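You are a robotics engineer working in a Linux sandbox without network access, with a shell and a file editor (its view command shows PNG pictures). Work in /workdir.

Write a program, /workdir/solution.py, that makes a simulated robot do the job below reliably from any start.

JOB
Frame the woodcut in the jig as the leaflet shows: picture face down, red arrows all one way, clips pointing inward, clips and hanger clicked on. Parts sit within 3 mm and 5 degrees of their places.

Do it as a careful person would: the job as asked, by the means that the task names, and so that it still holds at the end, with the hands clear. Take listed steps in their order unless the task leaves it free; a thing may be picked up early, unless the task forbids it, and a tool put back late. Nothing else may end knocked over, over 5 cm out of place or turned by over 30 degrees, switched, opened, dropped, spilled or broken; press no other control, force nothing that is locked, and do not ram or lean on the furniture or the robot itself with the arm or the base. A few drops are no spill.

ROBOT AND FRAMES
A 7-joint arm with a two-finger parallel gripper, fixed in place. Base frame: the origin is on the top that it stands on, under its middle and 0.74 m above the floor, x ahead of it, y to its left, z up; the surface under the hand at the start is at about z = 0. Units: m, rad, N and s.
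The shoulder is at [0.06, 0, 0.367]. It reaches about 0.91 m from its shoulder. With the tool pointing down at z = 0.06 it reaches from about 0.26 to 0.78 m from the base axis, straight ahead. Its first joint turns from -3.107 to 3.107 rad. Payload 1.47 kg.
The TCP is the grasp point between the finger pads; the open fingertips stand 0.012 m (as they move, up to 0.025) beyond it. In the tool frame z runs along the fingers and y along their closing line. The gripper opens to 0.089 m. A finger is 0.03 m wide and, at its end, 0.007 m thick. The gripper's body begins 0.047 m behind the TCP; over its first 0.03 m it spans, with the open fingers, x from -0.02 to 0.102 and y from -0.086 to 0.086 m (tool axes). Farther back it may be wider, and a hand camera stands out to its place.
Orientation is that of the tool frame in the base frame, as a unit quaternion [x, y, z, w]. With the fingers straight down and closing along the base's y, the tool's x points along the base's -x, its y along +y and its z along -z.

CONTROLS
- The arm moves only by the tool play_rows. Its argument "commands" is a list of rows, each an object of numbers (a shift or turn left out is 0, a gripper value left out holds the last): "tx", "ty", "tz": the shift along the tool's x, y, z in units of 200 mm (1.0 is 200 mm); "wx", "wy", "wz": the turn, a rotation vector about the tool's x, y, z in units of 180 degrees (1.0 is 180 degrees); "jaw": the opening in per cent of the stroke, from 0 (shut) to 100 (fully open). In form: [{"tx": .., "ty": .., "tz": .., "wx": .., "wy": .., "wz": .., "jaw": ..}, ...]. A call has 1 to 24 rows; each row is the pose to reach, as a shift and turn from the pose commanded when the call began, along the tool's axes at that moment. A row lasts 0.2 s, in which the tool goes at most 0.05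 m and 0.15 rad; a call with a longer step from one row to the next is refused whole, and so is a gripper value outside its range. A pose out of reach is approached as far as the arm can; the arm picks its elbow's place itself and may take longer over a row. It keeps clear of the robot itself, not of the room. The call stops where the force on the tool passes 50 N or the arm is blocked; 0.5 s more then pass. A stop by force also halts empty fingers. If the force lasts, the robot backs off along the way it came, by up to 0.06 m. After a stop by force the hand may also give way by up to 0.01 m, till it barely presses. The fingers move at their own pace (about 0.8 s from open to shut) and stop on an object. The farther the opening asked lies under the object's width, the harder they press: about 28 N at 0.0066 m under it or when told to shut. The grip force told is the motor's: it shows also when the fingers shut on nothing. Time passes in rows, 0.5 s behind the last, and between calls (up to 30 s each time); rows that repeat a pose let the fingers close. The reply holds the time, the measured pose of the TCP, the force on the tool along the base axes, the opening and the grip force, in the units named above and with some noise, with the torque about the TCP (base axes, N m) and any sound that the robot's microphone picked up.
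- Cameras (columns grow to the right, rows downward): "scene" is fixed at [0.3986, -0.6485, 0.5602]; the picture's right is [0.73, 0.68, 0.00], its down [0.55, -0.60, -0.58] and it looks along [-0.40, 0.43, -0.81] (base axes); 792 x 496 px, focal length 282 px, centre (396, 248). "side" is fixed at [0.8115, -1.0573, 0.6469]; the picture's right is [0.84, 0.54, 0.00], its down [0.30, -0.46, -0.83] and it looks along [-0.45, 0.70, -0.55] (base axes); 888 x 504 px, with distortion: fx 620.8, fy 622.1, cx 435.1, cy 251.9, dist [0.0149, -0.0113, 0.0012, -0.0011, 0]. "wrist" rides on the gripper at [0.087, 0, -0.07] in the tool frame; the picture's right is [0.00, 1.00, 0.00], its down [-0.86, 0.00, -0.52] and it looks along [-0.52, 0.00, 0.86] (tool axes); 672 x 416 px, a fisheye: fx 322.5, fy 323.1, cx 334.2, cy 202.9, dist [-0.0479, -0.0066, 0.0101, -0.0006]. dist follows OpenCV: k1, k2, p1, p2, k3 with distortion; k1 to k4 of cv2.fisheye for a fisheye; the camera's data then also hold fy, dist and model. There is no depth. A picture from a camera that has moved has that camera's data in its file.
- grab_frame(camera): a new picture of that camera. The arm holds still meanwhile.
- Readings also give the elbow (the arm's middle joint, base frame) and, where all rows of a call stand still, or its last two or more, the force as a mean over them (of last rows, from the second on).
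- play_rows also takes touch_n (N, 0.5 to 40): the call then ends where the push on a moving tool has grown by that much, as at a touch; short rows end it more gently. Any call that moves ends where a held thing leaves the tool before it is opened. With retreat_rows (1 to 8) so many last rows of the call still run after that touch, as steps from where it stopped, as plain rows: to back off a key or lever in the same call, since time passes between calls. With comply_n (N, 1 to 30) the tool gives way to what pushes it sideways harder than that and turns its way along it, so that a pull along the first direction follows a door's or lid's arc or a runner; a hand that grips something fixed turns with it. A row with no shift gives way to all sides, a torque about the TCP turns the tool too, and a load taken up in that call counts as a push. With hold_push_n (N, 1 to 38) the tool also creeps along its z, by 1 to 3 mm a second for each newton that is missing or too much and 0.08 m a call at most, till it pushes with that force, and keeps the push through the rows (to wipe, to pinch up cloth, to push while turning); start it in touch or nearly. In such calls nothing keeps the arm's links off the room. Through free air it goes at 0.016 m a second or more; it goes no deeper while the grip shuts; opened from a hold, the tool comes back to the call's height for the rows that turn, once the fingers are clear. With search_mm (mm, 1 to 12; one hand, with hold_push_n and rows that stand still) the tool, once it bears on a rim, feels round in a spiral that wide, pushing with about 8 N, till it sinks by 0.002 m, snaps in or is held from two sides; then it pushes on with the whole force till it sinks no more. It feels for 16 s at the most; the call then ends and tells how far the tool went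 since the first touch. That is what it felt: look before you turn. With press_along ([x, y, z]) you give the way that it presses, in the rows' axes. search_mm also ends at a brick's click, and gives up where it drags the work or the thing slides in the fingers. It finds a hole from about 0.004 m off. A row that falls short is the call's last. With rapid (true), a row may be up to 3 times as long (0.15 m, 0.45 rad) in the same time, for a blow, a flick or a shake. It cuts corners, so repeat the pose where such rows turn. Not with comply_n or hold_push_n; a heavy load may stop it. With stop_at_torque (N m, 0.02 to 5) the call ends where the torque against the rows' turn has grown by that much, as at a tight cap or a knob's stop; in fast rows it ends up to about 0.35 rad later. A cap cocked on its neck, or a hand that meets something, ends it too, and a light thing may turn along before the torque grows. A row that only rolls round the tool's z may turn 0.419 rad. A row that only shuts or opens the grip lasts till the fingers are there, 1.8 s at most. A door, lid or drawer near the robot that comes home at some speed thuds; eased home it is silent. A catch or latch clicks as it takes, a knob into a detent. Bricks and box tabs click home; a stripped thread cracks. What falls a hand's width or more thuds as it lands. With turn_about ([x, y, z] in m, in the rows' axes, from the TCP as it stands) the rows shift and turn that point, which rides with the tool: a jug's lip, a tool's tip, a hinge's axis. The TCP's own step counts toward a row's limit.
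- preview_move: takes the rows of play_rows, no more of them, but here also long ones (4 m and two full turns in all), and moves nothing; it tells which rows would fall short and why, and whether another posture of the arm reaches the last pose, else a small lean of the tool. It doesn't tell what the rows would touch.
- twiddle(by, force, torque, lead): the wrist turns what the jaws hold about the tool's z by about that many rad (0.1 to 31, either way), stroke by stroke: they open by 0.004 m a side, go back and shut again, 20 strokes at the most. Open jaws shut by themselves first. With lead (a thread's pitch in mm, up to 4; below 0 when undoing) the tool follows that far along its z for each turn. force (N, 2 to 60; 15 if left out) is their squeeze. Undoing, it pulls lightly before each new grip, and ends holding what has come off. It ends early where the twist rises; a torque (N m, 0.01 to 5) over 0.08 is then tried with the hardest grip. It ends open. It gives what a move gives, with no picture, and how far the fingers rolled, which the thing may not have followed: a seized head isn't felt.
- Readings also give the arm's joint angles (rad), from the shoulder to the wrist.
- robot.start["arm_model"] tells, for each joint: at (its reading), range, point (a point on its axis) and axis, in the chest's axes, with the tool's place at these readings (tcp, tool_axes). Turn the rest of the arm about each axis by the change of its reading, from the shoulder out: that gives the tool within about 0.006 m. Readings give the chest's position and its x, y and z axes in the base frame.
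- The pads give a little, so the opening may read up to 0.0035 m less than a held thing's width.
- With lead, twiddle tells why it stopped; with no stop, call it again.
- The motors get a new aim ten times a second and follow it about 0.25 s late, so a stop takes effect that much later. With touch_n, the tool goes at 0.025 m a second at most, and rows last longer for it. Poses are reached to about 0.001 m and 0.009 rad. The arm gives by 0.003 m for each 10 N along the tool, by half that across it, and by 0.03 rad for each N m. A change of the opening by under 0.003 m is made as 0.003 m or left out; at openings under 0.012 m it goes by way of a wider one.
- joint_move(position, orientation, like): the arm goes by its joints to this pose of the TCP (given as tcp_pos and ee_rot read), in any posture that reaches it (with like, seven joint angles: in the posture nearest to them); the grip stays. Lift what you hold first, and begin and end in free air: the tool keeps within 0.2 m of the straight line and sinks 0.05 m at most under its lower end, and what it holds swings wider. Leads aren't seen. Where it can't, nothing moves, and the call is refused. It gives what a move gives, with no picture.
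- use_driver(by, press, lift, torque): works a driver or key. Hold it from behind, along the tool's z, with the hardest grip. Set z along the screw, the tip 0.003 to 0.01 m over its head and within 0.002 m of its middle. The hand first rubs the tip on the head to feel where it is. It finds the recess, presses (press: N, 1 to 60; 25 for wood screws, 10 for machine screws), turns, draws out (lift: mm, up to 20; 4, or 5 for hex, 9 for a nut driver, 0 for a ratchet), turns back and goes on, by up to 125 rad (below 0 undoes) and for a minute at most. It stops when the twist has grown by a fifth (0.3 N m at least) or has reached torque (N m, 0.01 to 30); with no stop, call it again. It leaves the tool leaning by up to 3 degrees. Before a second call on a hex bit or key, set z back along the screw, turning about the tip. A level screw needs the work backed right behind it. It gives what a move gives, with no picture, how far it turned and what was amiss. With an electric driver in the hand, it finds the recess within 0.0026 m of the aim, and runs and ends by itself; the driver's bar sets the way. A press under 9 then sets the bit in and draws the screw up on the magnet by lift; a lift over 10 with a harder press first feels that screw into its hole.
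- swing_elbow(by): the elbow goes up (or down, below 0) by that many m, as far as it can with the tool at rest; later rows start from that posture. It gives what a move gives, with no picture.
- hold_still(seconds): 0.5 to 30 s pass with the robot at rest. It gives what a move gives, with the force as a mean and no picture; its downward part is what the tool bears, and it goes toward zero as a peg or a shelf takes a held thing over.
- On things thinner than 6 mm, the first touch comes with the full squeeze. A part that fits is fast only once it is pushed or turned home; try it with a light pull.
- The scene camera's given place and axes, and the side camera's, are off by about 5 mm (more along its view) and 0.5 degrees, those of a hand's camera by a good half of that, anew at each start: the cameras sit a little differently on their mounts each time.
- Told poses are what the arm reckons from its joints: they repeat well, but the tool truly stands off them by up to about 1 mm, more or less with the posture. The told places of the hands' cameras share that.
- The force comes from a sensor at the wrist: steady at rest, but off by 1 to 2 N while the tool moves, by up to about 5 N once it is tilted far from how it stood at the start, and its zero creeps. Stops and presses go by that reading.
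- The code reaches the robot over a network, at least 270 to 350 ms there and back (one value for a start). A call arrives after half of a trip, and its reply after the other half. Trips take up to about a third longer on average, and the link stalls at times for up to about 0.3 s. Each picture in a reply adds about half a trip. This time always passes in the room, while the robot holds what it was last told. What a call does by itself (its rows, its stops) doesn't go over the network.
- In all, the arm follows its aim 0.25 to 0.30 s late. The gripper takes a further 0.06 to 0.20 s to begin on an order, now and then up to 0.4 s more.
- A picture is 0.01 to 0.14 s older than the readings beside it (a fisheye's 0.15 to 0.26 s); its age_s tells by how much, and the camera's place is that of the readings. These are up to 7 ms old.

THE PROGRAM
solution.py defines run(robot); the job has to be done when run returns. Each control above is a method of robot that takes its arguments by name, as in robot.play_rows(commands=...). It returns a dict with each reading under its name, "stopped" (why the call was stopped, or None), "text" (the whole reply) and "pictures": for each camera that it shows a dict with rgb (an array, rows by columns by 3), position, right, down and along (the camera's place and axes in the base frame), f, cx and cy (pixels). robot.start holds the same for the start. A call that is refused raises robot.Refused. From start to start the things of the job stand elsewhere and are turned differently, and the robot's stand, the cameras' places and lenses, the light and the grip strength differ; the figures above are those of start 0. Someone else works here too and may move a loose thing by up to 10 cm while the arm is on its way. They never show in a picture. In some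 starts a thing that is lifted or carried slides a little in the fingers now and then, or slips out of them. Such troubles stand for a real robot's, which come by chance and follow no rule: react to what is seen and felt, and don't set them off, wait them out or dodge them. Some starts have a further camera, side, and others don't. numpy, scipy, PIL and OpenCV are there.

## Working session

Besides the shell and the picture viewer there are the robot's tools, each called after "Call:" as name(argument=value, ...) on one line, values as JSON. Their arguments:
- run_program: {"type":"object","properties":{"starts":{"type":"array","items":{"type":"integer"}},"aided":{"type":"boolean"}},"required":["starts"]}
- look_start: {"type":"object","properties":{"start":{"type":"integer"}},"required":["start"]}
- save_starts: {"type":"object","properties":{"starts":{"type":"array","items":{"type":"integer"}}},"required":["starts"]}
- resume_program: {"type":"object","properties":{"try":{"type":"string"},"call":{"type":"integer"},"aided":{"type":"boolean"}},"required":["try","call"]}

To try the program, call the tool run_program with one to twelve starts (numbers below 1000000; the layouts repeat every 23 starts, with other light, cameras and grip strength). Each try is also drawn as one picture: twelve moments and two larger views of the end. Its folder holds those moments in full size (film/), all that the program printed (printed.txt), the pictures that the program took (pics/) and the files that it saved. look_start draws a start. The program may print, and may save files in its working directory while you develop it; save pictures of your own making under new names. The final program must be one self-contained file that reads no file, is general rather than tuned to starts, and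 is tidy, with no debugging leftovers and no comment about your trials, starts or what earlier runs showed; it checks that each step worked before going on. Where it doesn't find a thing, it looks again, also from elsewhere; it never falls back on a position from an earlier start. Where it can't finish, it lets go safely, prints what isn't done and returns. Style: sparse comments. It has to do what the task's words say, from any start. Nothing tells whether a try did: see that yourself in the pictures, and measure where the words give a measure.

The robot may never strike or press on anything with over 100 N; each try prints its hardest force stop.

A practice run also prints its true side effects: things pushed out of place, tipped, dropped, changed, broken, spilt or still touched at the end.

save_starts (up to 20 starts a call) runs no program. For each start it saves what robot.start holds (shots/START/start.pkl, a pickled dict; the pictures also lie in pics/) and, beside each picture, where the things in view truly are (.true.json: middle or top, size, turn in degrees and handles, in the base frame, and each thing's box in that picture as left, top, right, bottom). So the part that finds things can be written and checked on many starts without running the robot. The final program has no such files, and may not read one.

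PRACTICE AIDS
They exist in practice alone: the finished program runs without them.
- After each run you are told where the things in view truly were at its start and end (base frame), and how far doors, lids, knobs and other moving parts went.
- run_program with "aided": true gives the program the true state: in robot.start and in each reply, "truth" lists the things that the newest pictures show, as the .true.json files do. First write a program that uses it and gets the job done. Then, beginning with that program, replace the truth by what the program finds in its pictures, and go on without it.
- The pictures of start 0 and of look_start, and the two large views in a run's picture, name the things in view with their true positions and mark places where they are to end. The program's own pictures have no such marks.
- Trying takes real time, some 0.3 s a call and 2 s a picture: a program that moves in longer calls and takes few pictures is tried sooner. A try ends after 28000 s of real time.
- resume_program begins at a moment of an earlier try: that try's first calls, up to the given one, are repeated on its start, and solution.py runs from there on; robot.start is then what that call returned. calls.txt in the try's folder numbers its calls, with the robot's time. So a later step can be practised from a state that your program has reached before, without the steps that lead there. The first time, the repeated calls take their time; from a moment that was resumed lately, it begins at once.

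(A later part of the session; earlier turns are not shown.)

View /workdir/v/side3.png

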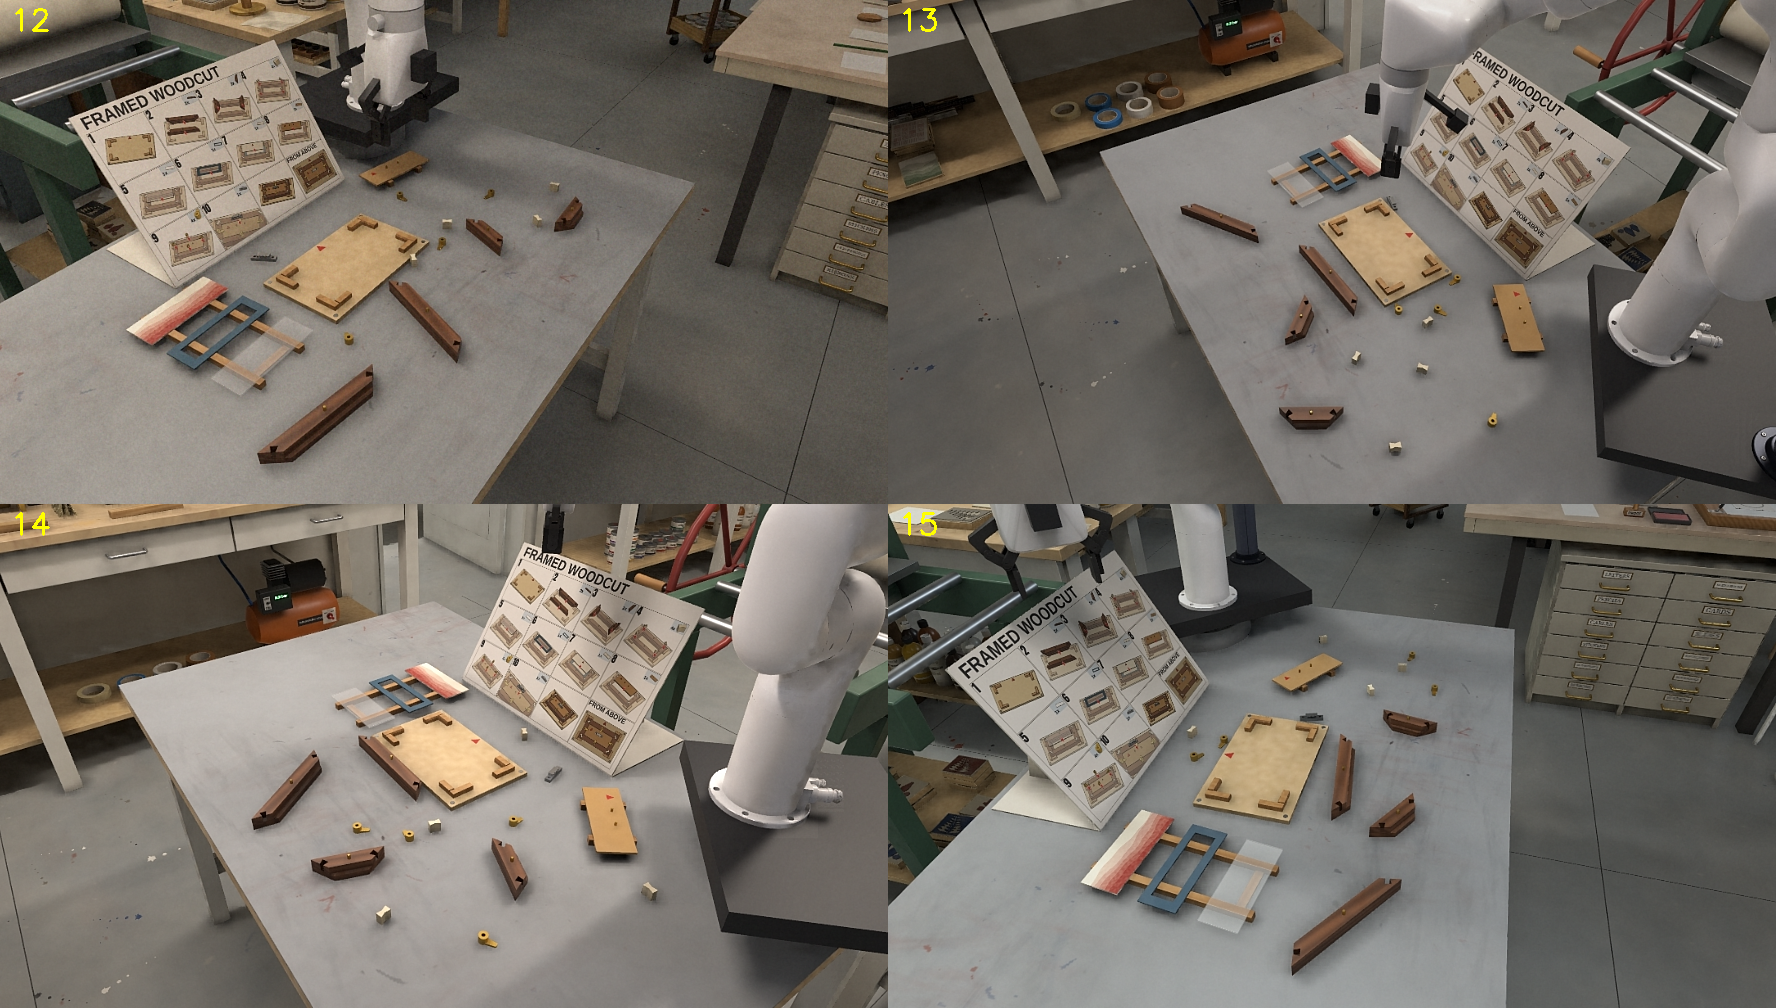

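View /workdir/v/side4.png

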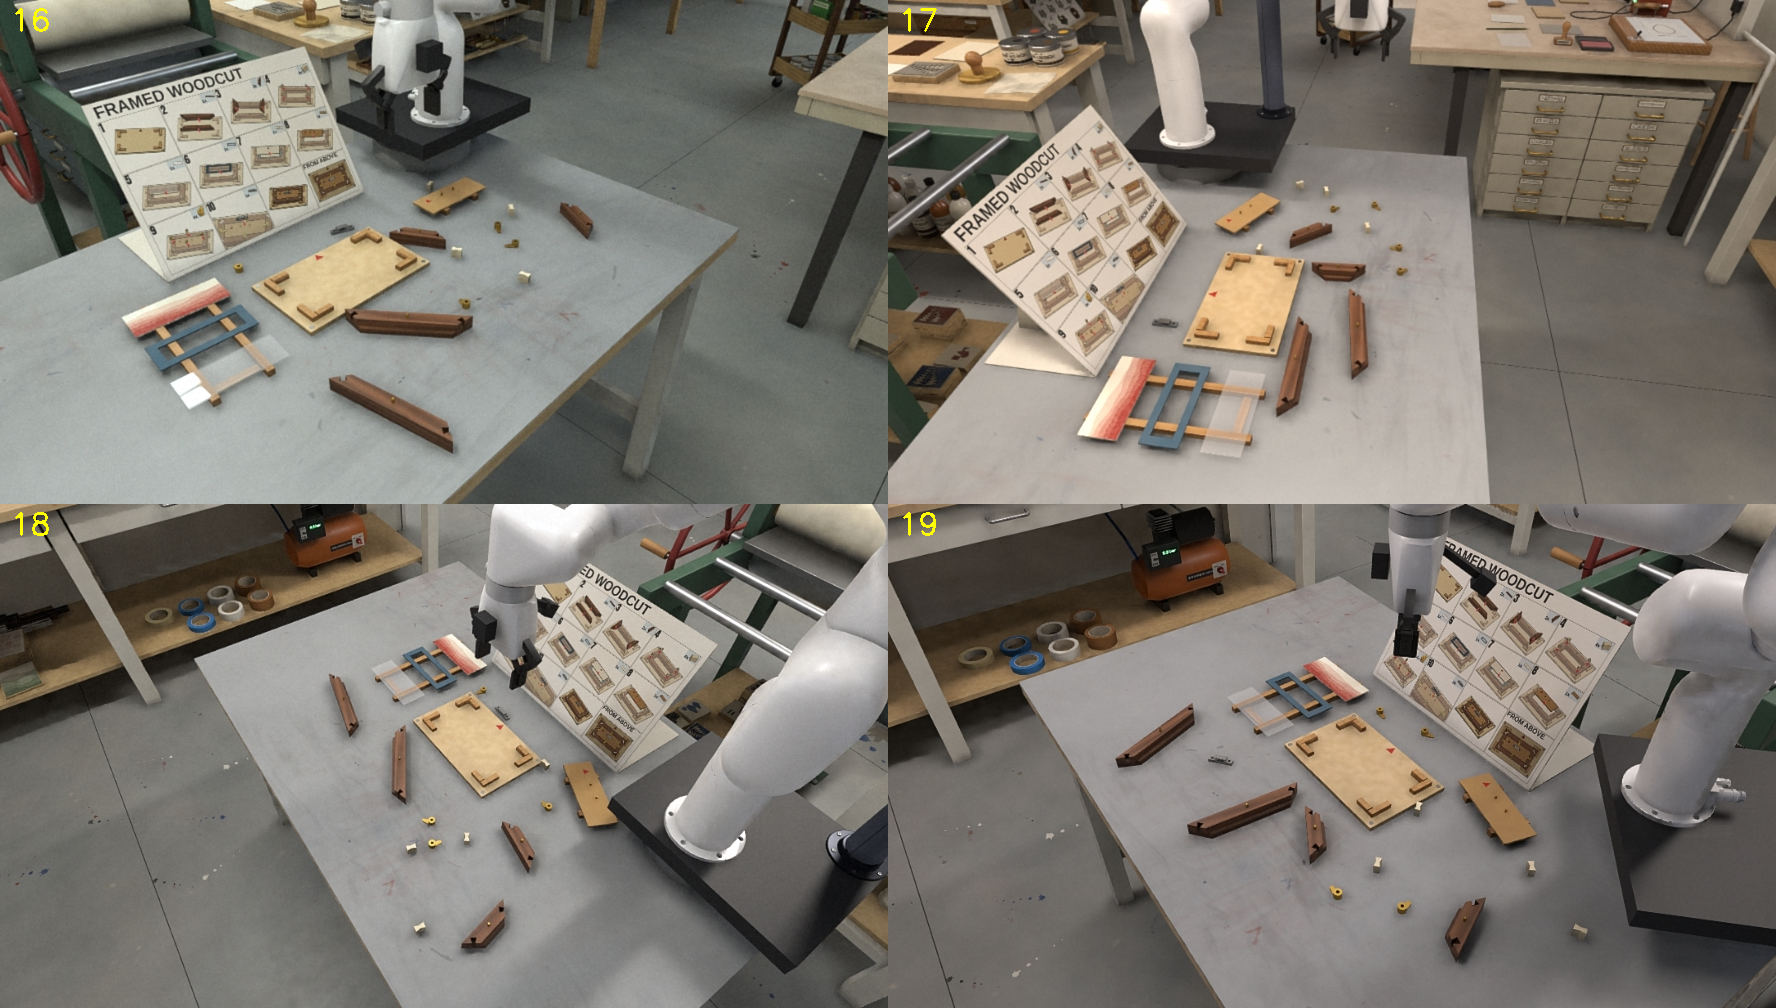

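```bash
cd /workdir; mkdir -p dev; cat > dev/geo.py <<'E'
import numpy as np, cv2, pickle, json
def axes(p): return np.array([p['right'],p['down'],p['along']],float)
def project(p,X):
    X=np.asarray(X,float); c=(X-np.asarray(p['position']))@axes(p).T
    fy=p.get('fy',p['f'])
    if p.get('model')=='fisheye':
        r=np.hypot(c[...,0],c[...,1])+1e-12; th=np.arctan2(r,c[...,2]); k=p['dist']
        d=th*(1+k[0]*th**2+k[1]*th**4+k[2]*th**6+k[3]*th**8)/r
        x,y=c[...,0]*d,c[...,1]*d
    else:
        x,y=c[...,0]/c[...,2],c[...,1]/c[...,2]
        if 'dist' in p:
            k1,k2,p1,p2,k3=p['dist']; r2=x*x+y*y; g=1+k1*r2+k2*r2*r2+k3*r2**3
            x,y=x*g+2*p1*x*y+p2*(r2+2*x*x),y*g+p1*(r2+2*y*y)+2*p2*x*y
    return np.stack([x*p['f']+p['cx'],y*fy+p['cy']],-1)
def ray(p,uv):
    uv=np.asarray(uv,float); x=(uv[...,0]-p['cx'])/p['f']; y=(uv[...,1]-p['cy'])/p.get('fy',p['f'])
    if p.get('model')=='fisheye':
        d=np.hypot(x,y)+1e-12; th=d.copy(); k=p['dist']
        for _ in range(20): th=d/(1+k[0]*th**2+k[1]*th**4+k[2]*th**6+k[3]*th**8)
        c=np.stack([x/d*np.sin(th),y/d*np.sin(th),np.cos(th)],-1)
    else:
        if 'dist' in p:
            k1,k2,p1,p2,k3=p['dist']; x0,y0=x,y
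            for _ in range(10):
                r2=x*x+y*y; g=1+k1*r2+k2*r2*r2+k3*r2**3
                x,y=(x0-2*p1*x*y-p2*(r2+2*x*x))/g,(y0-p1*(r2+2*y*y)-2*p2*x*y)/g
        c=np.stack([x,y,np.ones_like(x)],-1); c/=np.linalg.norm(c,axis=-1,keepdims=True)
    return c@axes(p)
def onplane(p,uv,z=0):
    d=ray(p,uv); o=np.asarray(p['position']); return o+d*((z-o[2])/d[...,2])[...,None]
def tri(obs):
    A=np.zeros((3,3)); b=np.zeros(3)
    for p,uv in obs:
        d=ray(p,uv); M=np.eye(3)-np.outer(d,d); A+=M; b+=M@np.asarray(p['position'])
    return np.linalg.solve(A,b)
def ortho(p,cx,cy,w,h,z=0,res=0.001,yaw=0):
    u=(np.arange(int(w/res))+.5)*res-w/2; v=h/2-(np.arange(int(h/res))+.5)*res
    U,V=np.meshgrid(u,v); c,s=np.cos(yaw),np.sin(yaw)
    X=np.stack([cx+c*U-s*V,cy+s*U+c*V,np.full_like(U,z)],-1)
    m=project(p,X).astype(np.float32)
    m[((X-np.asarray(p['position']))@np.asarray(p['along']))<0]=-10
    return cv2.remap(p['rgb'],m[...,0],m[...,1],cv2.INTER_CUBIC)
def start(s): return pickle.load(open(f'/workdir/shots/{s}/start.pkl','rb'))
def truth(s):
    T={}
    for c in ['scene','side','wrist']:
        for t in json.load(open(f'/workdir/shots/{s}/pics/000_{c}.true.json'))['things']: T[(t['name'],tuple(t['centre']))]=t
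    return list(T.values())
def load(path):
    p=json.load(open(path[:-4]+'.json')); p['rgb']=cv2.imread(path)[...,::-1].copy(); return p
def save(n,a): cv2.imwrite(n,np.ascontiguousarray(a[...,::-1]) if a.ndim==3 else a)
E
cd dev; python3 - <<'E'
from geo import *
d=start(0); S,C=d['pictures']['side'],d['pictures']['scene']
print(onplane(S,(222,321)),onplane(S,(380,215)),onplane(S,(148,286)))
print(tri([(S,(121.5,152)),(C,(211,169))]),tri([(S,(315,79)),(C,(399,82))]))
print('jig',onplane(S,[(313,318),(392,354),(473,276),(402,249)],0.008))
print('hanger',onplane(S,(318,281),0.004))
print('table',onplane(S,[(723,217),(580,503),(460,150),(0,358)]))
ims=[]
for s in [0,1,9,17,20,16]:
    d=start(s); ims.append(ortho(d['pictures']['scene'],0.4,-0.15,1.2,1.5,res=0.002))
    T=truth(s)
save('../v/a.png',np.vstack([np.hstack(ims[:3]),np.hstack(ims[3:])]))
for s in range(23):
    T=truth(s); o=[]
    for t in T:
        v=np.array(t['centre'][:2])-[0.06,0]; r=np.hypot(*v); a=(t['yaw']-np.degrees(np.arctan2(v[1],v[0]))+90)%180-90
        if r>0.68 or r<0.24: o.append(f"{t['name'][:6]} {r:.3f} a{a:.0f}")
    print(s,'; '.join(o))
E
```

```text
[ 0.10278512 -0.59126327  0.        ] [ 0.11187315 -0.18181594  0.        ] [-0.07873497 -0.59573931  0.        ]
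[-0.07351076 -0.57909185  0.25309819] [-0.1106885  -0.09420615  0.22311763]
jig [[ 0.22829478 -0.51341641  0.008     ]
 [ 0.38424218 -0.51263533  0.008     ]
 [ 0.38684497 -0.2746738   0.008     ]
 [ 0.23167784 -0.27171297  0.008     ]]
hanger [ 0.1634903  -0.42952096  0.004     ]
table [[ 0.71067866  0.19466516  0.        ]
 [ 0.71283026 -0.59053532  0.        ]
 [ 0.08515643  0.18592243  0.        ]
 [-0.10880003 -0.82784431  0.        ]]
0 long f 0.750 a-58; acryli 0.709 a-27; backin 0.225 a-41
1 long f 0.769 a67; acryli 0.702 a-26
2 long f 0.741 a-42; acryli 0.776 a-16; window 0.755 a-10; woodcu 0.745 a-3; backin 0.231 a-3
3 long f 0.787 a71; acryli 0.793 a-6; window 0.789 a0; woodcu 0.794 a7
4 long f 0.743 a-56; acryli 0.790 a-15; window 0.772 a-9; woodcu 0.764 a-2; backin 0.188 a-21; frame  0.219 a-0
5 long f 0.785 a8; doveta 0.200 a-27; acryli 0.732 a-18; window 0.709 a-11; woodcu 0.697 a-4; backin 0.196 a-10
6 long f 0.759 a-51; acryli 0.755 a-38; window 0.703 a-32
7 long f 0.739 a76; doveta 0.171 a-78; acryli 0.799 a-21; window 0.771 a-15; woodcu 0.752 a-8; backin 0.239 a20; frame  0.227 a24; frame  0.233 a-37
8 doveta 0.235 a-38; acryli 0.785 a-34; window 0.739 a-28; woodcu 0.703 a-21; backin 0.215 a-54
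9 long f 0.786 a-8; short  0.224 a34; doveta 0.196 a-7; backin 0.140 a-65
10 long f 0.767 a-10; acryli 0.758 a-34; window 0.711 a-28; backin 0.181 a-62
11 long f 0.801 a-17; doveta 0.233 a0; acryli 0.756 a-8; window 0.750 a-1; woodcu 0.755 a6; backin 0.186 a-54
12 long f 0.780 a-41; acryli 0.680 a-23; backin 0.145 a-64
13 long f 0.813 a-1; acryli 0.745 a-17; window 0.724 a-11; woodcu 0.713 a-4; backin 0.192 a-59
14 long f 0.684 a82; doveta 0.175 a-87; acryli 0.702 a-20; backin 0.186 a-75
15 long f 0.805 a-69; short  0.685 a-77; acryli 0.716 a-31
16 long f 0.734 a63; doveta 0.145 a-15; acryli 0.724 a-25; window 0.691 a-18; backin 0.189 a-52
17 acryli 0.727 a-24; window 0.696 a-17; backin 0.240 a-77
18 long f 0.755 a-39; acryli 0.700 a-15; window 0.682 a-8; backin 0.197 a-38
19 long f 0.830 a72; doveta 0.203 a67; doveta 0.228 a-79; acryli 0.698 a-27; backin 0.229 a-55
20 long f 0.839 a86; acryli 0.680 a-25; backin 0.218 a-39
21 long f 0.713 a10; long f 0.826 a53; acryli 0.749 a-18; window 0.727 a-11; woodcu 0.715 a-4; backin 0.215 a-48
22 long f 0.807 a-89; acryli 0.726 a3; window 0.736 a10; woodcu 0.757 a17; backin 0.178 a-16; frame  0.684 a33
```

View /workdir/v/a.png

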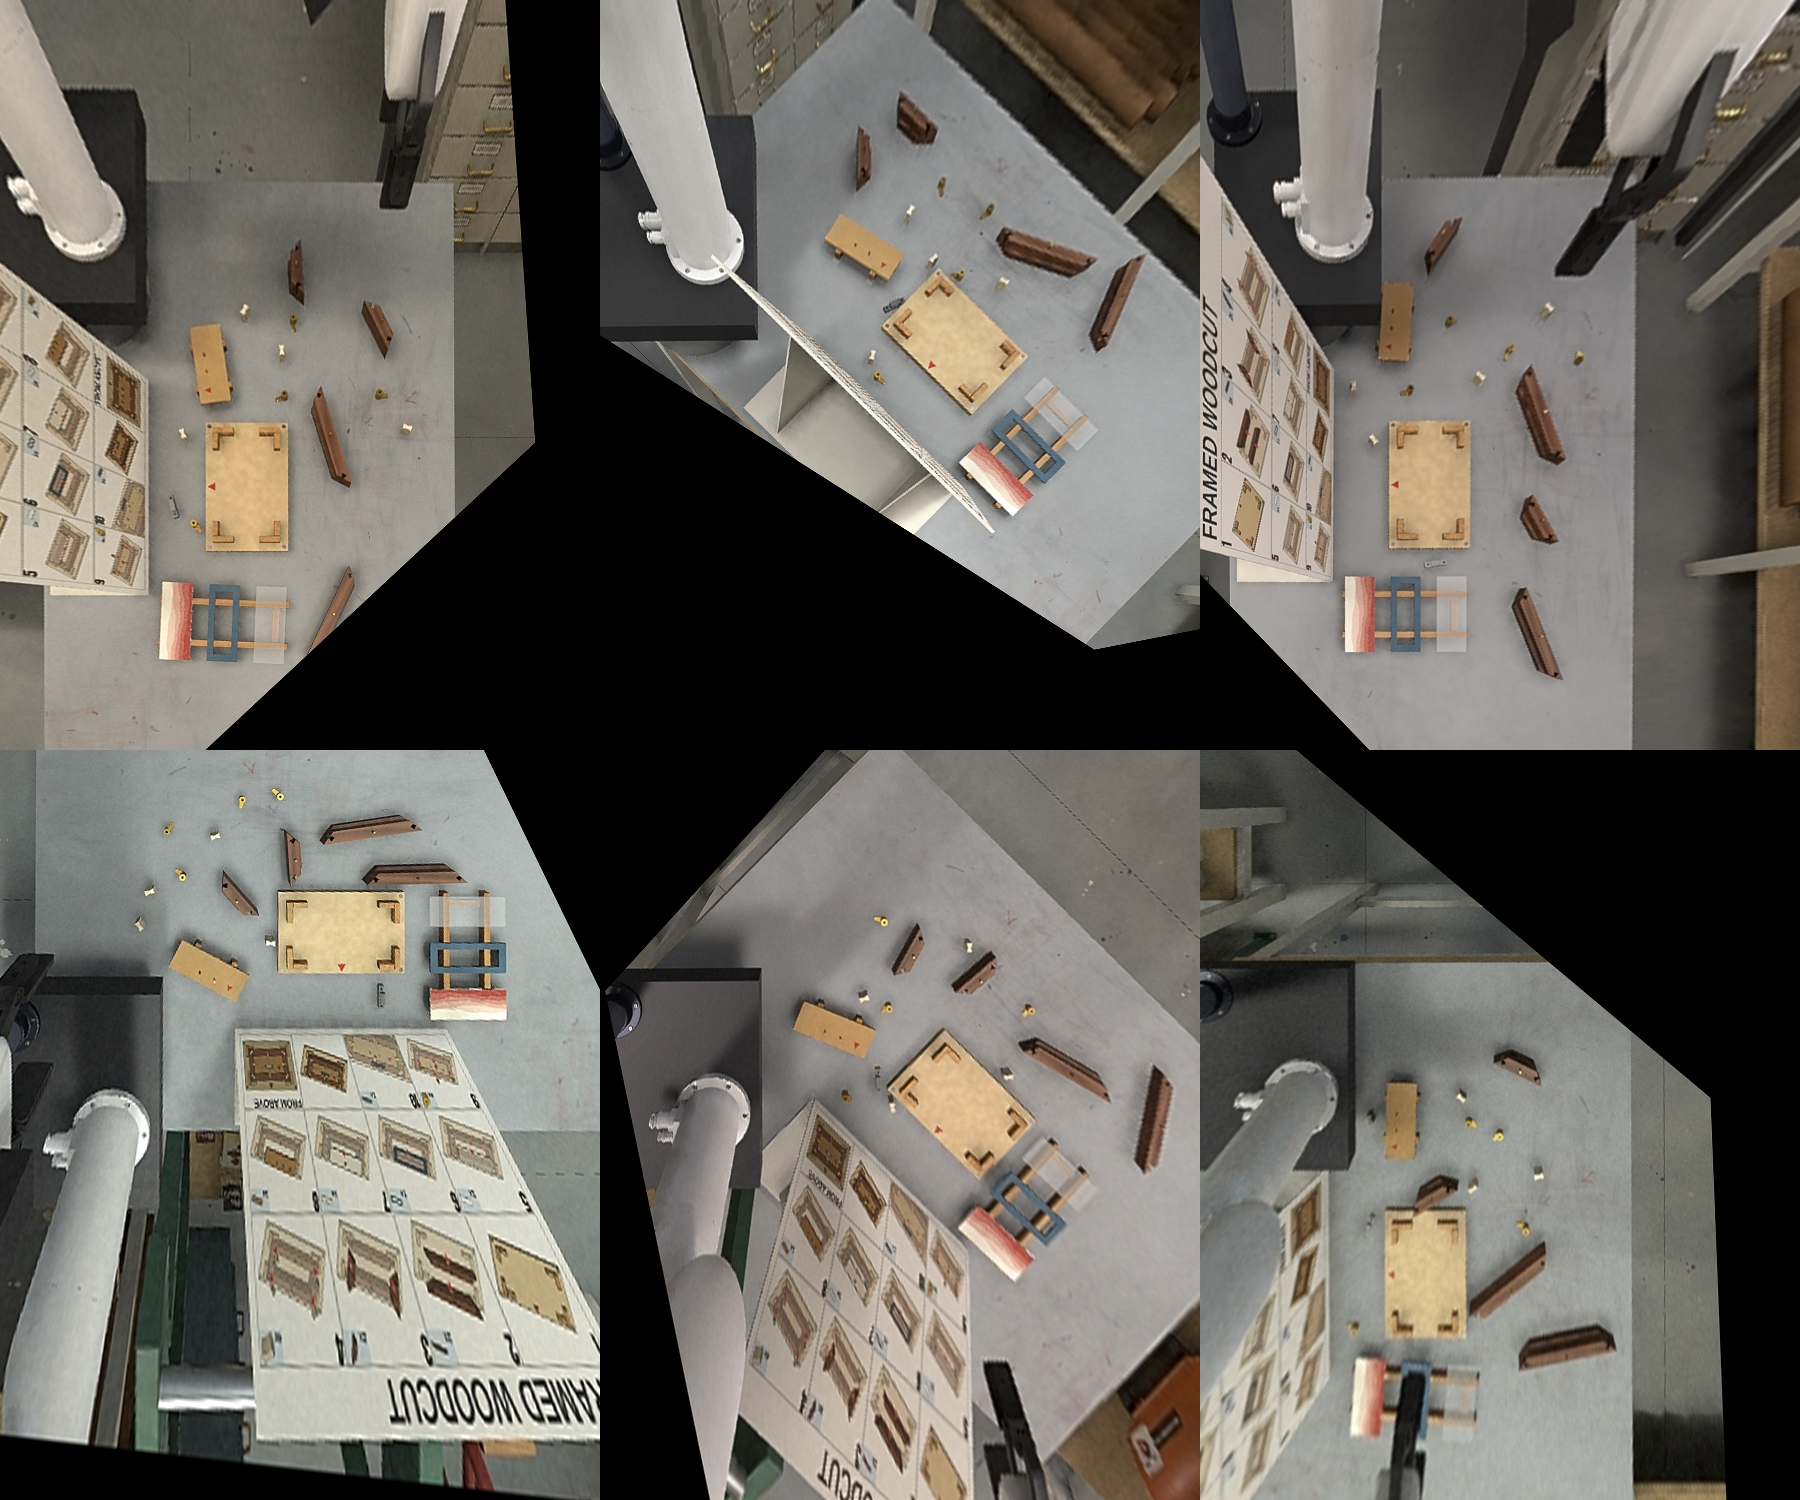

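```bash
cd /workdir; cat > solution.py <<'E'
import numpy as np, time, os, sys
from scipy.spatial.transform import Rotation as Rot

def tool(yaw, tilt=0.0):
    """yaw: heading the camera looks to; tilt leans the fingers that way."""
    R0 = np.array([[-1, 0, 0], [0, 1, 0], [0, 0, -1.0]])
    return Rot.from_euler('z', yaw, degrees=True).as_matrix() @ Rot.from_euler('y', -tilt, degrees=True).as_matrix() @ R0

def run(robot):
    print(os.getcwd(), sys.version, [a for a in dir(robot) if not a.startswith('_')])
    def look(tag, target, dist, yaw, tilt):
        R = tool(yaw, tilt)
        along = R @ np.array([-0.52, 0, 0.855])
        p = np.array(target) - dist * along - R @ np.array([0.087, 0, -0.07])
        t0 = time.time()
        try:
            r = robot.joint_move(position=p.tolist(), orientation=Rot.from_matrix(R).as_quat().tolist())
        except robot.Refused as e:
            print(tag, 'refused', e); return
        t1 = time.time()
        g = robot.grab_frame(camera='wrist')
        print(tag, p.round(3), r['t'], r['tcp_pos'], r['joint angles'], r['stopped'], round(t1 - t0, 2), round(time.time() - t1, 2))
        return r, g
    r = robot.play_rows(commands=[{'tz': 0.05}])
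    print(r.keys(), list(r['pictures']), r['text'])
    r, g = look('jig', (0.31, -0.39, 0.008), 0.25, -90, -20)
    print(r.keys(), r['text']); print(g.keys(), g['text'])
    look('jig2', (0.31, -0.39, 0.008), 0.22, -170, -20)
    for h in (0.17, 0.07):
        for y in (-0.50, -0.385, -0.27):
            look('leaf', (0.107 - h * 0.7, y, h), 0.17, -179, 20)
    look('hanger', (0.163, -0.44, 0.0), 0.15, -170, -15)
    look('hanger', (0.163, -0.44, 0.0), 0.14, -100, -15)
    look('up', (0.2, -0.5, 0.0), 0.25, -90, 0)
    look('card', (0.18, -0.62, 0.013), 0.17, -90, 0)
    look('pane', (0.32, -0.62, 0.013), 0.17, -90, 0)
    look('up', (0.45, -0.3, 0.0), 0.25, 17, 0)
    look('rail', (0.459, -0.29, 0.02), 0.15, 17, -25)
    look('rail', (0.459, -0.29, 0.02), 0.15, 17, 10)
    look('up', (0.56, -0.07, 0.0), 0.25, 26, 0)
    look('short', (0.561, -0.071, 0.02), 0.13, 26, -20)
    look('short', (0.561, -0.071, 0.02), 0.14, 26, 10)
    look('short', (0.561, -0.071, 0.02), 0.15, -64, 15)
    look('short', (0.561, -0.071, 0.02), 0.15, -154, 10)
    look('clip', (0.565, -0.196, 0.005), 0.14, -90, -20)
    look('clip', (0.565, -0.196, 0.005), 0.15, -90, 10)
    look('key', (0.61, -0.269, 0.009), 0.14, -18, -20)
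    look('key', (0.61, -0.269, 0.009), 0.15, -18, 10)
    look('up', (0.3, -0.15, 0.0), 0.25, -100, 0)
    look('back', (0.231, -0.147, 0.015), 0.16, -172, -15)
E
```

```text
(no output)
```

Call:
run_program(starts=[0], aided=true)

```text
start 0: the program ran to its end; ended at 78 s after 54 calls; force stops 0; side effects: none; picture: runs/003_start0/film.png
truly, at the start (base frame, m): long frame rail middle [0.459, -0.29, 0.015], turned 107.0 degrees; long frame rail middle [0.468, -0.629, 0.015], turned -115.0 degrees; short frame rail middle [0.561, -0.071, 0.015], turned -64.0 degrees; short frame rail middle [0.395, 0.033, 0.015], turned 93.0 degrees; dovetail key middle [0.297, -0.044, 0.009], turned -119.0 degrees; dovetail key middle [0.179, -0.282, 0.009], turned 110.0 degrees; dovetail key middle [0.61, -0.269, 0.009], turned 162.0 degrees; dovetail key middle [0.369, -0.121, 0.009], turned 93.0 degrees; acrylic pane middle [0.345, -0.649, 0.014], turned 87.0 degrees; window mount middle [0.255, -0.645, 0.013], turned 87.0 degrees; woodcut card middle [0.165, -0.641, 0.013], turned 87.0 degrees; backing board middle [0.231, -0.147, 0.017], turned 98.0 degrees; frame clip middle [0.392, -0.057, 0.006], turned -169.0 degrees; frame clip middle [0.565, -0.196, 0.006], turned -88.0 degrees; frame clip middle [0.201, -0.456, 0.006], turned -141.0 degrees; frame clip middle [0.367, -0.202, 0.006], turned 107.0 degrees
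truly, at the end (base frame, m): long frame rail middle [0.459, -0.29, 0.015], turned 107.0 degrees; long frame rail middle [0.468, -0.629, 0.015], turned -115.0 degrees; short frame rail middle [0.527, -0.063, 0.015], turned -62.0 degrees; short frame rail middle [0.395, 0.033, 0.015], turned 93.0 degrees; dovetail key middle [0.297, -0.044, 0.009], turned -119.0 degrees; dovetail key middle [0.179, -0.282, 0.009], turned 110.0 degrees; dovetail key middle [0.61, -0.269, 0.009], turned 162.0 degrees; dovetail key middle [0.369, -0.121, 0.009], turned 93.0 degrees; acrylic pane middle [0.345, -0.649, 0.014], turned 87.0 degrees; window mount middle [0.255, -0.645, 0.013], turned 87.0 degrees; woodcut card middle [0.165, -0.641, 0.013], turned 87.0 degrees; backing board middle [0.231, -0.147, 0.017], turned 98.0 degrees; frame clip middle [0.392, -0.057, 0.006], turned -169.0 degrees; frame clip middle [0.565, -0.196, 0.006], turned -88.0 degrees; frame clip middle [0.201, -0.456, 0.006], turned -141.0 degrees; frame clip middle [0.367, -0.202, 0.006], turned 107.0 degrees
.408, 0.145, 0.033, 2.484, -0.592, 0.66, -0.895] None 0.44 0.74
leaf [ 0.085 -0.27   0.14 ] 24.1 [0.0851, -0.2695, 0.1397] [-1.258, -0.166, -0.047, 2.857, -0.613, 0.63, -0.789] None 0.47 0.78
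hanger [ 0.14  -0.444  0.054] 26.8 [0.1396, -0.4449, 0.0535] [-2.061, 0.618, 0.541, 2.267, -0.127, 0.387, -1.651] None 0.61 0.86
hanger [ 0.158 -0.466  0.044] 29.2 [0.1584, -0.4662, 0.044] [-2.14, 0.93, 0.801, 1.897, -0.709, 0.934, -2.347] None 0.57 0.72
up [ 0.2   -0.457  0.144] 31.2 [0.1995, -0.4566, 0.1438] [-2.278, 0.614, 1.035, 2.164, -0.77, 0.794, -2.309] None 0.54 0.87
card [ 0.18  -0.619  0.088] 33.9 [0.1799, -0.6186, 0.0882] [-1.911, 1.033, 0.738, 1.447, -0.775, 0.969, -2.536] None 0.55 0.87
pane [ 0.32  -0.619  0.088] 36.0 [0.3203, -0.618, 0.0878] [-1.606, 1.161, 0.735, 1.176, -0.771, 1.079, -2.396] None 0.45 0.76
up [ 0.409 -0.313  0.144] 42.3 [0.4089, -0.3124, 0.1439] [0.042, 0.419, -0.771, 2.232, 0.487, 0.654, 1.765] None 1.45 0.97
rail [ 0.49  -0.28   0.069] 44.5 [0.4901, -0.2807, 0.0696] [0.017, 0.876, -0.567, 1.703, 0.161, 0.993, 2.288] None 0.47 0.82
rail [ 0.458 -0.29   0.079] 46.9 [0.4576, -0.2904, 0.0787] [-0.45, 0.51, -0.18, 2.204, 0.621, 0.391, 1.669] None 0.6 0.79
up [ 0.521 -0.089  0.144] 49.5 [0.5217, -0.0885, 0.1438] [0.164, 0.323, -0.349, 2.241, 0.185, 0.602, 2.367] None 0.59 0.97
short [ 0.59  -0.057  0.052] 51.9 [0.5907, -0.057, 0.0519] [0.463, 0.993, -0.642, 1.576, 0.426, 1.066, 2.395] None 0.58 0.76
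short [ 0.566 -0.069  0.071] 54.3 [0.5654, -0.0683, 0.0717] [0.349, 0.62, -0.463, 2.133, 0.916, 0.436, 1.833] None 0.49 0.77
short [ 0.558 -0.065  0.079] 59.5 [0.558, -0.0655, 0.0783] [-0.555, 0.585, 0.457, 2.142, -1.038, 0.539, -1.281] None 1.21 0.87
short [ 0.562 -0.07   0.079] 62.1 [0.5625, -0.0699, 0.0787] [-0.161, 0.623, 0.056, 1.925, -0.187, 0.752, -0.414] None 0.59 0.82
clip [ 0.565 -0.226  0.047] 65.2 [0.5651, -0.227, 0.0471] [-1.326, 1.269, 1.042, 1.609, -0.841, 1.052, -1.655] None 0.79 0.92
clip [ 0.565 -0.195  0.064] 67.5 [0.5646, -0.1946, 0.0635] [-0.761, 0.724, 0.447, 1.934, -0.833, 0.632, -1.283] None 0.48 0.78
key refused it found no way there; nothing moved
key [ 0.609 -0.269  0.068] 71.1 [0.6091, -0.2691, 0.0684] [-1.333, 1.243, 1.098, 1.691, -1.37, 0.932, -2.569] None 0.68 0.94
up [ 0.307 -0.108  0.144] 74.4 [0.3069, -0.1074, 0.1434] [-0.077, -0.283, -0.4, 2.946, -0.239, 0.473, -1.639] None 0.79 0.8
back [ 0.21  -0.15   0.079] 77.7 [0.21, -0.1494, 0.0784] [-0.421, 0.361, -0.965, 3.028, -1.374, -0.571, -0.141] None 0.77 0.93
```

```bash
cd /workdir; ls runs/003_start0 runs/003_start0/pics | head -80; head -60 runs/003_start0/printed.txt | cut -c1-400; head runs/003_start0/calls.txt | cut -c1-200
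```

```text
runs/003_start0:
calls.txt
film
film.png
pics
printed.txt
solution.py

runs/003_start0/pics:
000_scene.json
000_scene.png
000_side.json
000_side.png
000_wrist.json
000_wrist.png
003_wrist.json
003_wrist.png
006_wrist.json
006_wrist.png
008_wrist.json
008_wrist.png
010_wrist.json
010_wrist.png
013_wrist.json
013_wrist.png
016_wrist.json
016_wrist.png
018_wrist.json
018_wrist.png
020_wrist.json
020_wrist.png
023_wrist.json
023_wrist.png
025_wrist.json
025_wrist.png
027_wrist.json
027_wrist.png
030_wrist.json
030_wrist.png
032_wrist.json
032_wrist.png
035_wrist.json
035_wrist.png
037_wrist.json
037_wrist.png
039_wrist.json
039_wrist.png
042_wrist.json
042_wrist.png
044_wrist.json
044_wrist.png
046_wrist.json
046_wrist.png
049_wrist.json
049_wrist.png
052_wrist.json
052_wrist.png
055_wrist.json
055_wrist.png
057_wrist.json
057_wrist.png
061_wrist.json
061_wrist.png
063_wrist.json
063_wrist.png
066_wrist.json
066_wrist.png
/workdir/runs/003_start0 3.13.15 (main, Aug  5 2026, 12:25:43) [GCC 15.3.0] ['Refused', 'start']
dict_keys(['stopped', 'text', 't', 'tcp_pos', 'ee_rot', 'contact_force', 'ft_torque', 'opening', 'grip_force', 'joint angles', 'elbow', "joints allow a turn about the tool's z of", 'chest position', 'chest axes', 'truth', 'pictures']) [] t: 0.9
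tcp_pos: [0.5061, -0.1292, 0.2418]
ee_rot: [0.0, 1.0, 0.0, 0.0]
contact_force: [-0.2, 0.1, 0.0]
ft_torque: [-0.01, -0.04, 0.01]
opening: 0.0887
grip_force: 0.2
joint angles: [0.307, 0.108, -0.6, 2.192, 0.082, 0.86, 2.8]
elbow: [0.14, -0.0059, 0.654]
joints allow a turn about the tool's z of: [0.175, -5.76]
chest position: [-0.0, -0.0001, 0.367]
chest axes: [[1.0, 0.0, 0.0], [0.0, 1.0, 0.0], [0.0, 0.0, 1.0]]
jig [ 0.31  -0.399  0.158] 3.3 [0.3108, -0.3992, 0.1577] [-0.044, 1.278, -1.478, 1.805, 1.218, 1.756, 2.897] None 0.65 0.85
dict_keys(['stopped', 'text', 't', 'tcp_pos', 'ee_rot', 'contact_force', 'ft_torque', 'opening', 'grip_force', 'joint angles', 'elbow', 'chest position', 'chest axes', 'truth', 'pictures']) t: 3.3
tcp_pos: [0.3108, -0.3992, 0.1577]
ee_rot: [0.696, 0.696, 0.123, -0.123]
contact_force: [0.2, 0.3, 0.2]
ft_torque: [-0.03, 0.01, 0.01]
opening: 0.0887
grip_force: 0.2
joint angles: [-0.044, 1.278, -1.478, 1.805, 1.218, 1.756, 2.897]
elbow: [0.3391, -0.0648, 0.4469]
chest position: [-0.0, -0.0001, 0.367]
chest axes: [[1.0, -0.0001, 0.0], [0.0001, 1.0, 0.0], [0.0, 0.0, 1.0]]
dict_keys(['stopped', 'text', 'taken', 'truth', 'pictures']) taken
jig2 [ 0.296 -0.393  0.128] 8.8 [0.2954, -0.3929, 0.1287] [-0.639, 0.874, -0.88, 1.864, -1.916, -1.084, 0.794] None 1.29 0.98
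leaf [ 0.015 -0.5    0.24 ] 11.2 [0.0148, -0.4996, 0.2404] [-0.895, 1.056, -1.244, 1.34, -2.463, -1.243, 1.101] None 0.56 0.93
leaf [ 0.015 -0.385  0.24 ] 13.5 [0.0149, -0.384, 0.2405] [-0.483, 0.813, -1.426, 1.96, -2.576, -0.997, 1.012] None 0.5 0.75
leaf [ 0.015 -0.27   0.24 ] 15.7 [0.0154, -0.2699, 0.2403] [-0.002, 0.717, -1.799, 2.403, -2.662, -0.874, 0.986] None 0.51 0.85
leaf [ 0.085 -0.5    0.14 ] 19.7 [0.0855, -0.499, 0.1406] [-1.454, 0.431, 0.052, 2.059, -0.536, 0.78, -1.016] None 1.03 0.87
leaf [ 0.085 -0.385  0.14 ] 21.9 [0.085, -0.3844, 0.1407] [-1.408, 0.145, 0.033, 2.484, -0.592, 0.66, -0.895] None 0.44 0.74
leaf [ 0.085 -0.27   0.14 ] 24.1 [0.0851, -0.2695, 0.1397] [-1.258, -0.166, -0.047, 2.857, -0.613, 0.63, -0.789] None 0.47 0.78
hanger [ 0.14  -0.444  0.054] 26.8 [0.1396, -0.4449, 0.0535] [-2.061, 0.618, 0.541, 2.267, -0.127, 0.387, -1.651] None 0.61 0.86
hanger [ 0.158 -0.466  0.044] 29.2 [0.1584, -0.4662, 0.044] [-2.14, 0.93, 0.801, 1.897, -0.709, 0.934, -2.347] None 0.57 0.72
up [ 0.2   -0.457  0.144] 31.2 [0.1995, -0.4566, 0.1438] [-2.278, 0.614, 1.035, 2.164, -0.77, 0.794, -2.309] None 0.54 0.87
card [ 0.18  -0.619  0.088] 33.9 [0.1799, -0.6186, 0.0882] [-1.911, 1.033, 0.738, 1.447, -0.775, 0.969, -2.536] None 0.55 0.87
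pane [ 0.32  -0.619  0.088] 36.0 [0.3203, -0.618, 0.0878] [-1.606, 1.161, 0.735, 1.176, -0.771, 1.079, -2.396] None 0.45 0.76
up [ 0.409 -0.313  0.144] 42.3 [0.4089, -0.3124, 0.1439] [0.042, 0.419, -0.771, 2.232, 0.487, 0.654, 1.765] None 1.45 0.97
rail [ 0.49  -0.28   0.069] 44.5 [0.4901, -0.2807, 0.0696] [0.017, 0.876, -0.567, 1.703, 0.161, 0.993, 2.288] None 0.47 0.82
rail [ 0.458 -0.29   0.079] 46.9 [0.4576, -0.2904, 0.0787] [-0.45, 0.51, -0.18, 2.204, 0.621, 0.391, 1.669] None 0.6 0.79
up [ 0.521 -0.089  0.144] 49.5 [0.5217, -0.0885, 0.1438] [0.164, 0.323, -0.349, 2.241, 0.185, 0.602, 2.367] None 0.59 0.97
short [ 0.59  -0.057  0.052] 51.9 [0.5907, -0.057, 0.0519] [0.463, 0.993, -0.642, 1.576, 0.426, 1.066, 2.395] None 0.58 0.76
short [ 0.566 -0.069  0.071] 54.3 [0.5654, -0.0683, 0.0717] [0.349, 0.62, -0.463, 2.133, 0.916, 0.436, 1.833] None 0.49 0.77
short [ 0.558 -0.065  0.079] 59.5 [0.558, -0.0655, 0.0783] [-0.555, 0.585, 0.457, 2.142, -1.038, 0.539, -1.281] None 1.21 0.87
short [ 0.562 -0.07   0.079] 62.1 [0.5625, -0.0699, 0.0787] [-0.161, 0.623, 0.056, 1.925, -0.187, 0.752, -0.414] None 0.59 0.82
clip [ 0.565 -0.226  0.047] 65.2 [0.5651, -0.227, 0.0471] [-1.326, 1.269, 1.042, 1.609, -0.841, 1.052, -1.655] None 0.79 0.92
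clip [ 0.565 -0.195  0.064] 67.5 [0.5646, -0.1946, 0.0635] [-0.761, 0.724, 0.447, 1.934, -0.833, 0.632, -1.283] None 0.48 0.78
key refused it found no way there; nothing moved
key [ 0.609 -0.269  0.068] 71.1 [0.6091, -0.2691, 0.0684] [-1.333, 1.243, 1.098, 1.691, -1.37, 0.932, -2.569] None 0.68 0.94
up [ 0.307 -0.108  0.144] 74.4 [0.3069, -0.1074, 0.1434] [-0.077, -0.283, -0.4, 2.946, -0.239, 0.473, -1.639] None 0.79 0.8
back [ 0.21  -0.15   0.079] 77.7 [0.21, -0.1494, 0.0784] [-0.421, 0.361, -0.965, 3.028, -1.374, -0.571, -0.141] None 0.77 0.93
1 0.9 s play_rows
2 3.3 s joint_move
3 3.7 s grab_frame
4 8.8 s joint_move
5 9.1 s grab_frame
6 11.2 s joint_move
7 11.6 s grab_frame
8 13.5 s joint_move
9 13.9 s grab_frame
10 15.7 s joint_move
```

```bash
cd /workdir; cat > dev/sheet.py <<'E'
import sys,glob,cv2,numpy as np
def sheet(files,out,cols=2,scale=1.4,crop=None,rot=False):
    ims=[]
    for f in files:
        a=cv2.imread(f)
        if crop: a=a[crop[1]:crop[3],crop[0]:crop[2]]
        if rot: a=a[::-1,::-1]
        a=cv2.resize(a,None,fx=scale,fy=scale,interpolation=cv2.INTER_CUBIC)
        cv2.putText(a,f.split('/')[-1][:-4],(5,18),0,0.55,(0,255,255),1); ims.append(a)
    while len(ims)%cols: ims.append(np.zeros_like(ims[0]))
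    cv2.imwrite(out,np.vstack([np.hstack(ims[i:i+cols]) for i in range(0,len(ims),cols)]))
E
cd dev; python3 - <<'E'
from sheet import *
from geo import *
F=sorted(glob.glob('../runs/003_start0/pics/*wrist.png'))[1:]
# rectify leaflet views
n=np.array([0.82,0,0.57]); up=np.array([-0.57,0,0.82]); rt=np.array([0,1.0,0])
out=[]
for f,(h,y) in zip(F[2:8],[(h,y) for h in (0.17,0.07) for y in (-0.5,-0.385,-0.27)]):
    p=load(f); c=np.array([0.107-h*0.7,y,h])
    u=(np.arange(640)-320)*0.00028; v=(np.arange(640)-320)*0.00028-0.012
    U,V=np.meshgrid(u,v); X=c+U[...,None]*rt-V[...,None]*up
    m=project(p,X).astype(np.float32); out.append(cv2.remap(p['rgb'],m[...,0],m[...,1],cv2.INTER_CUBIC))
save('../v/a.png',np.vstack([np.hstack(out[:3]),np.hstack(out[3:])]))
E
```

```text
(no output)
```

View /workdir/v/a.png

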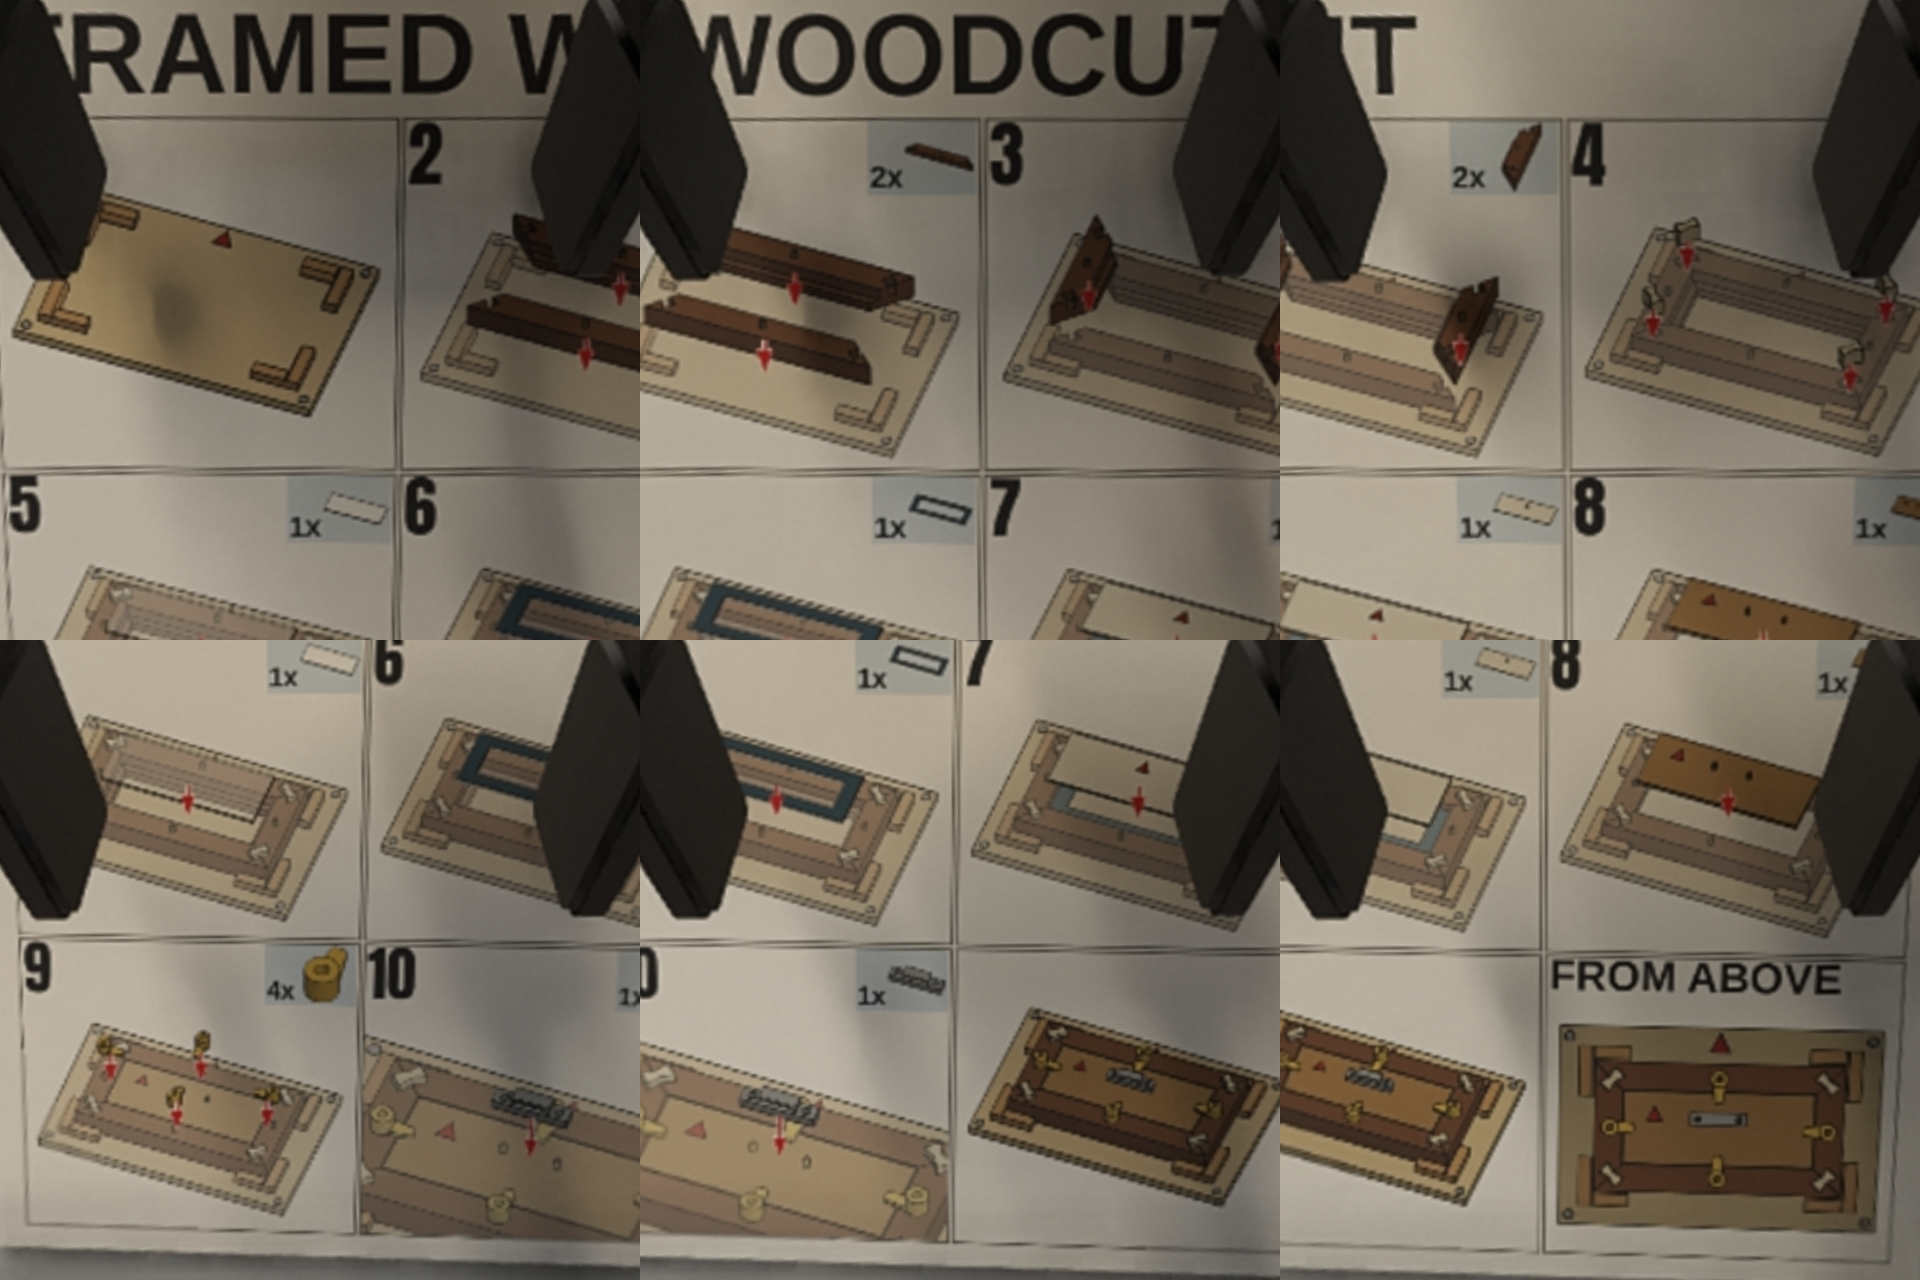

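```bash
cd /workdir/dev; python3 - <<'E'
from sheet import *
from geo import *
F=sorted(glob.glob('../runs/003_start0/pics/*wrist.png'))[1:]
sheet([F[i] for i in (0,8,9,11,12,14)],'../v/a.png',scale=1.35)
sheet([F[i] for i in (15,17,18,19,20,22)],'../v/b.png',scale=1.35)
n=np.array([0.82,0,0.57]); up=np.array([-0.57,0,0.82]); rt=np.array([0,1.0,0])
out=[]
for f,c,s in [(F[7],(0.107-0.07*0.7,-0.27,0.07),(0.033,0.055)),(F[6],(0.107-0.07*0.7,-0.385,0.07),(-0.04,0.035))]:
    p=load(f); 
    u=(np.arange(900)-450)*0.00011+s[0]; v=(np.arange(700)-350)*0.00011+s[1]-0.008
    U,V=np.meshgrid(u,v); X=np.array(c)+U[...,None]*rt-V[...,None]*up
    m=project(p,X).astype(np.float32); out.append(np.clip(cv2.remap(p['rgb'],m[...,0],m[...,1],cv2.INTER_LANCZOS4)*1.6,0,255).astype(np.uint8))
save('../v/c.png',np.hstack(out))
E
```

```text
(no output)
```

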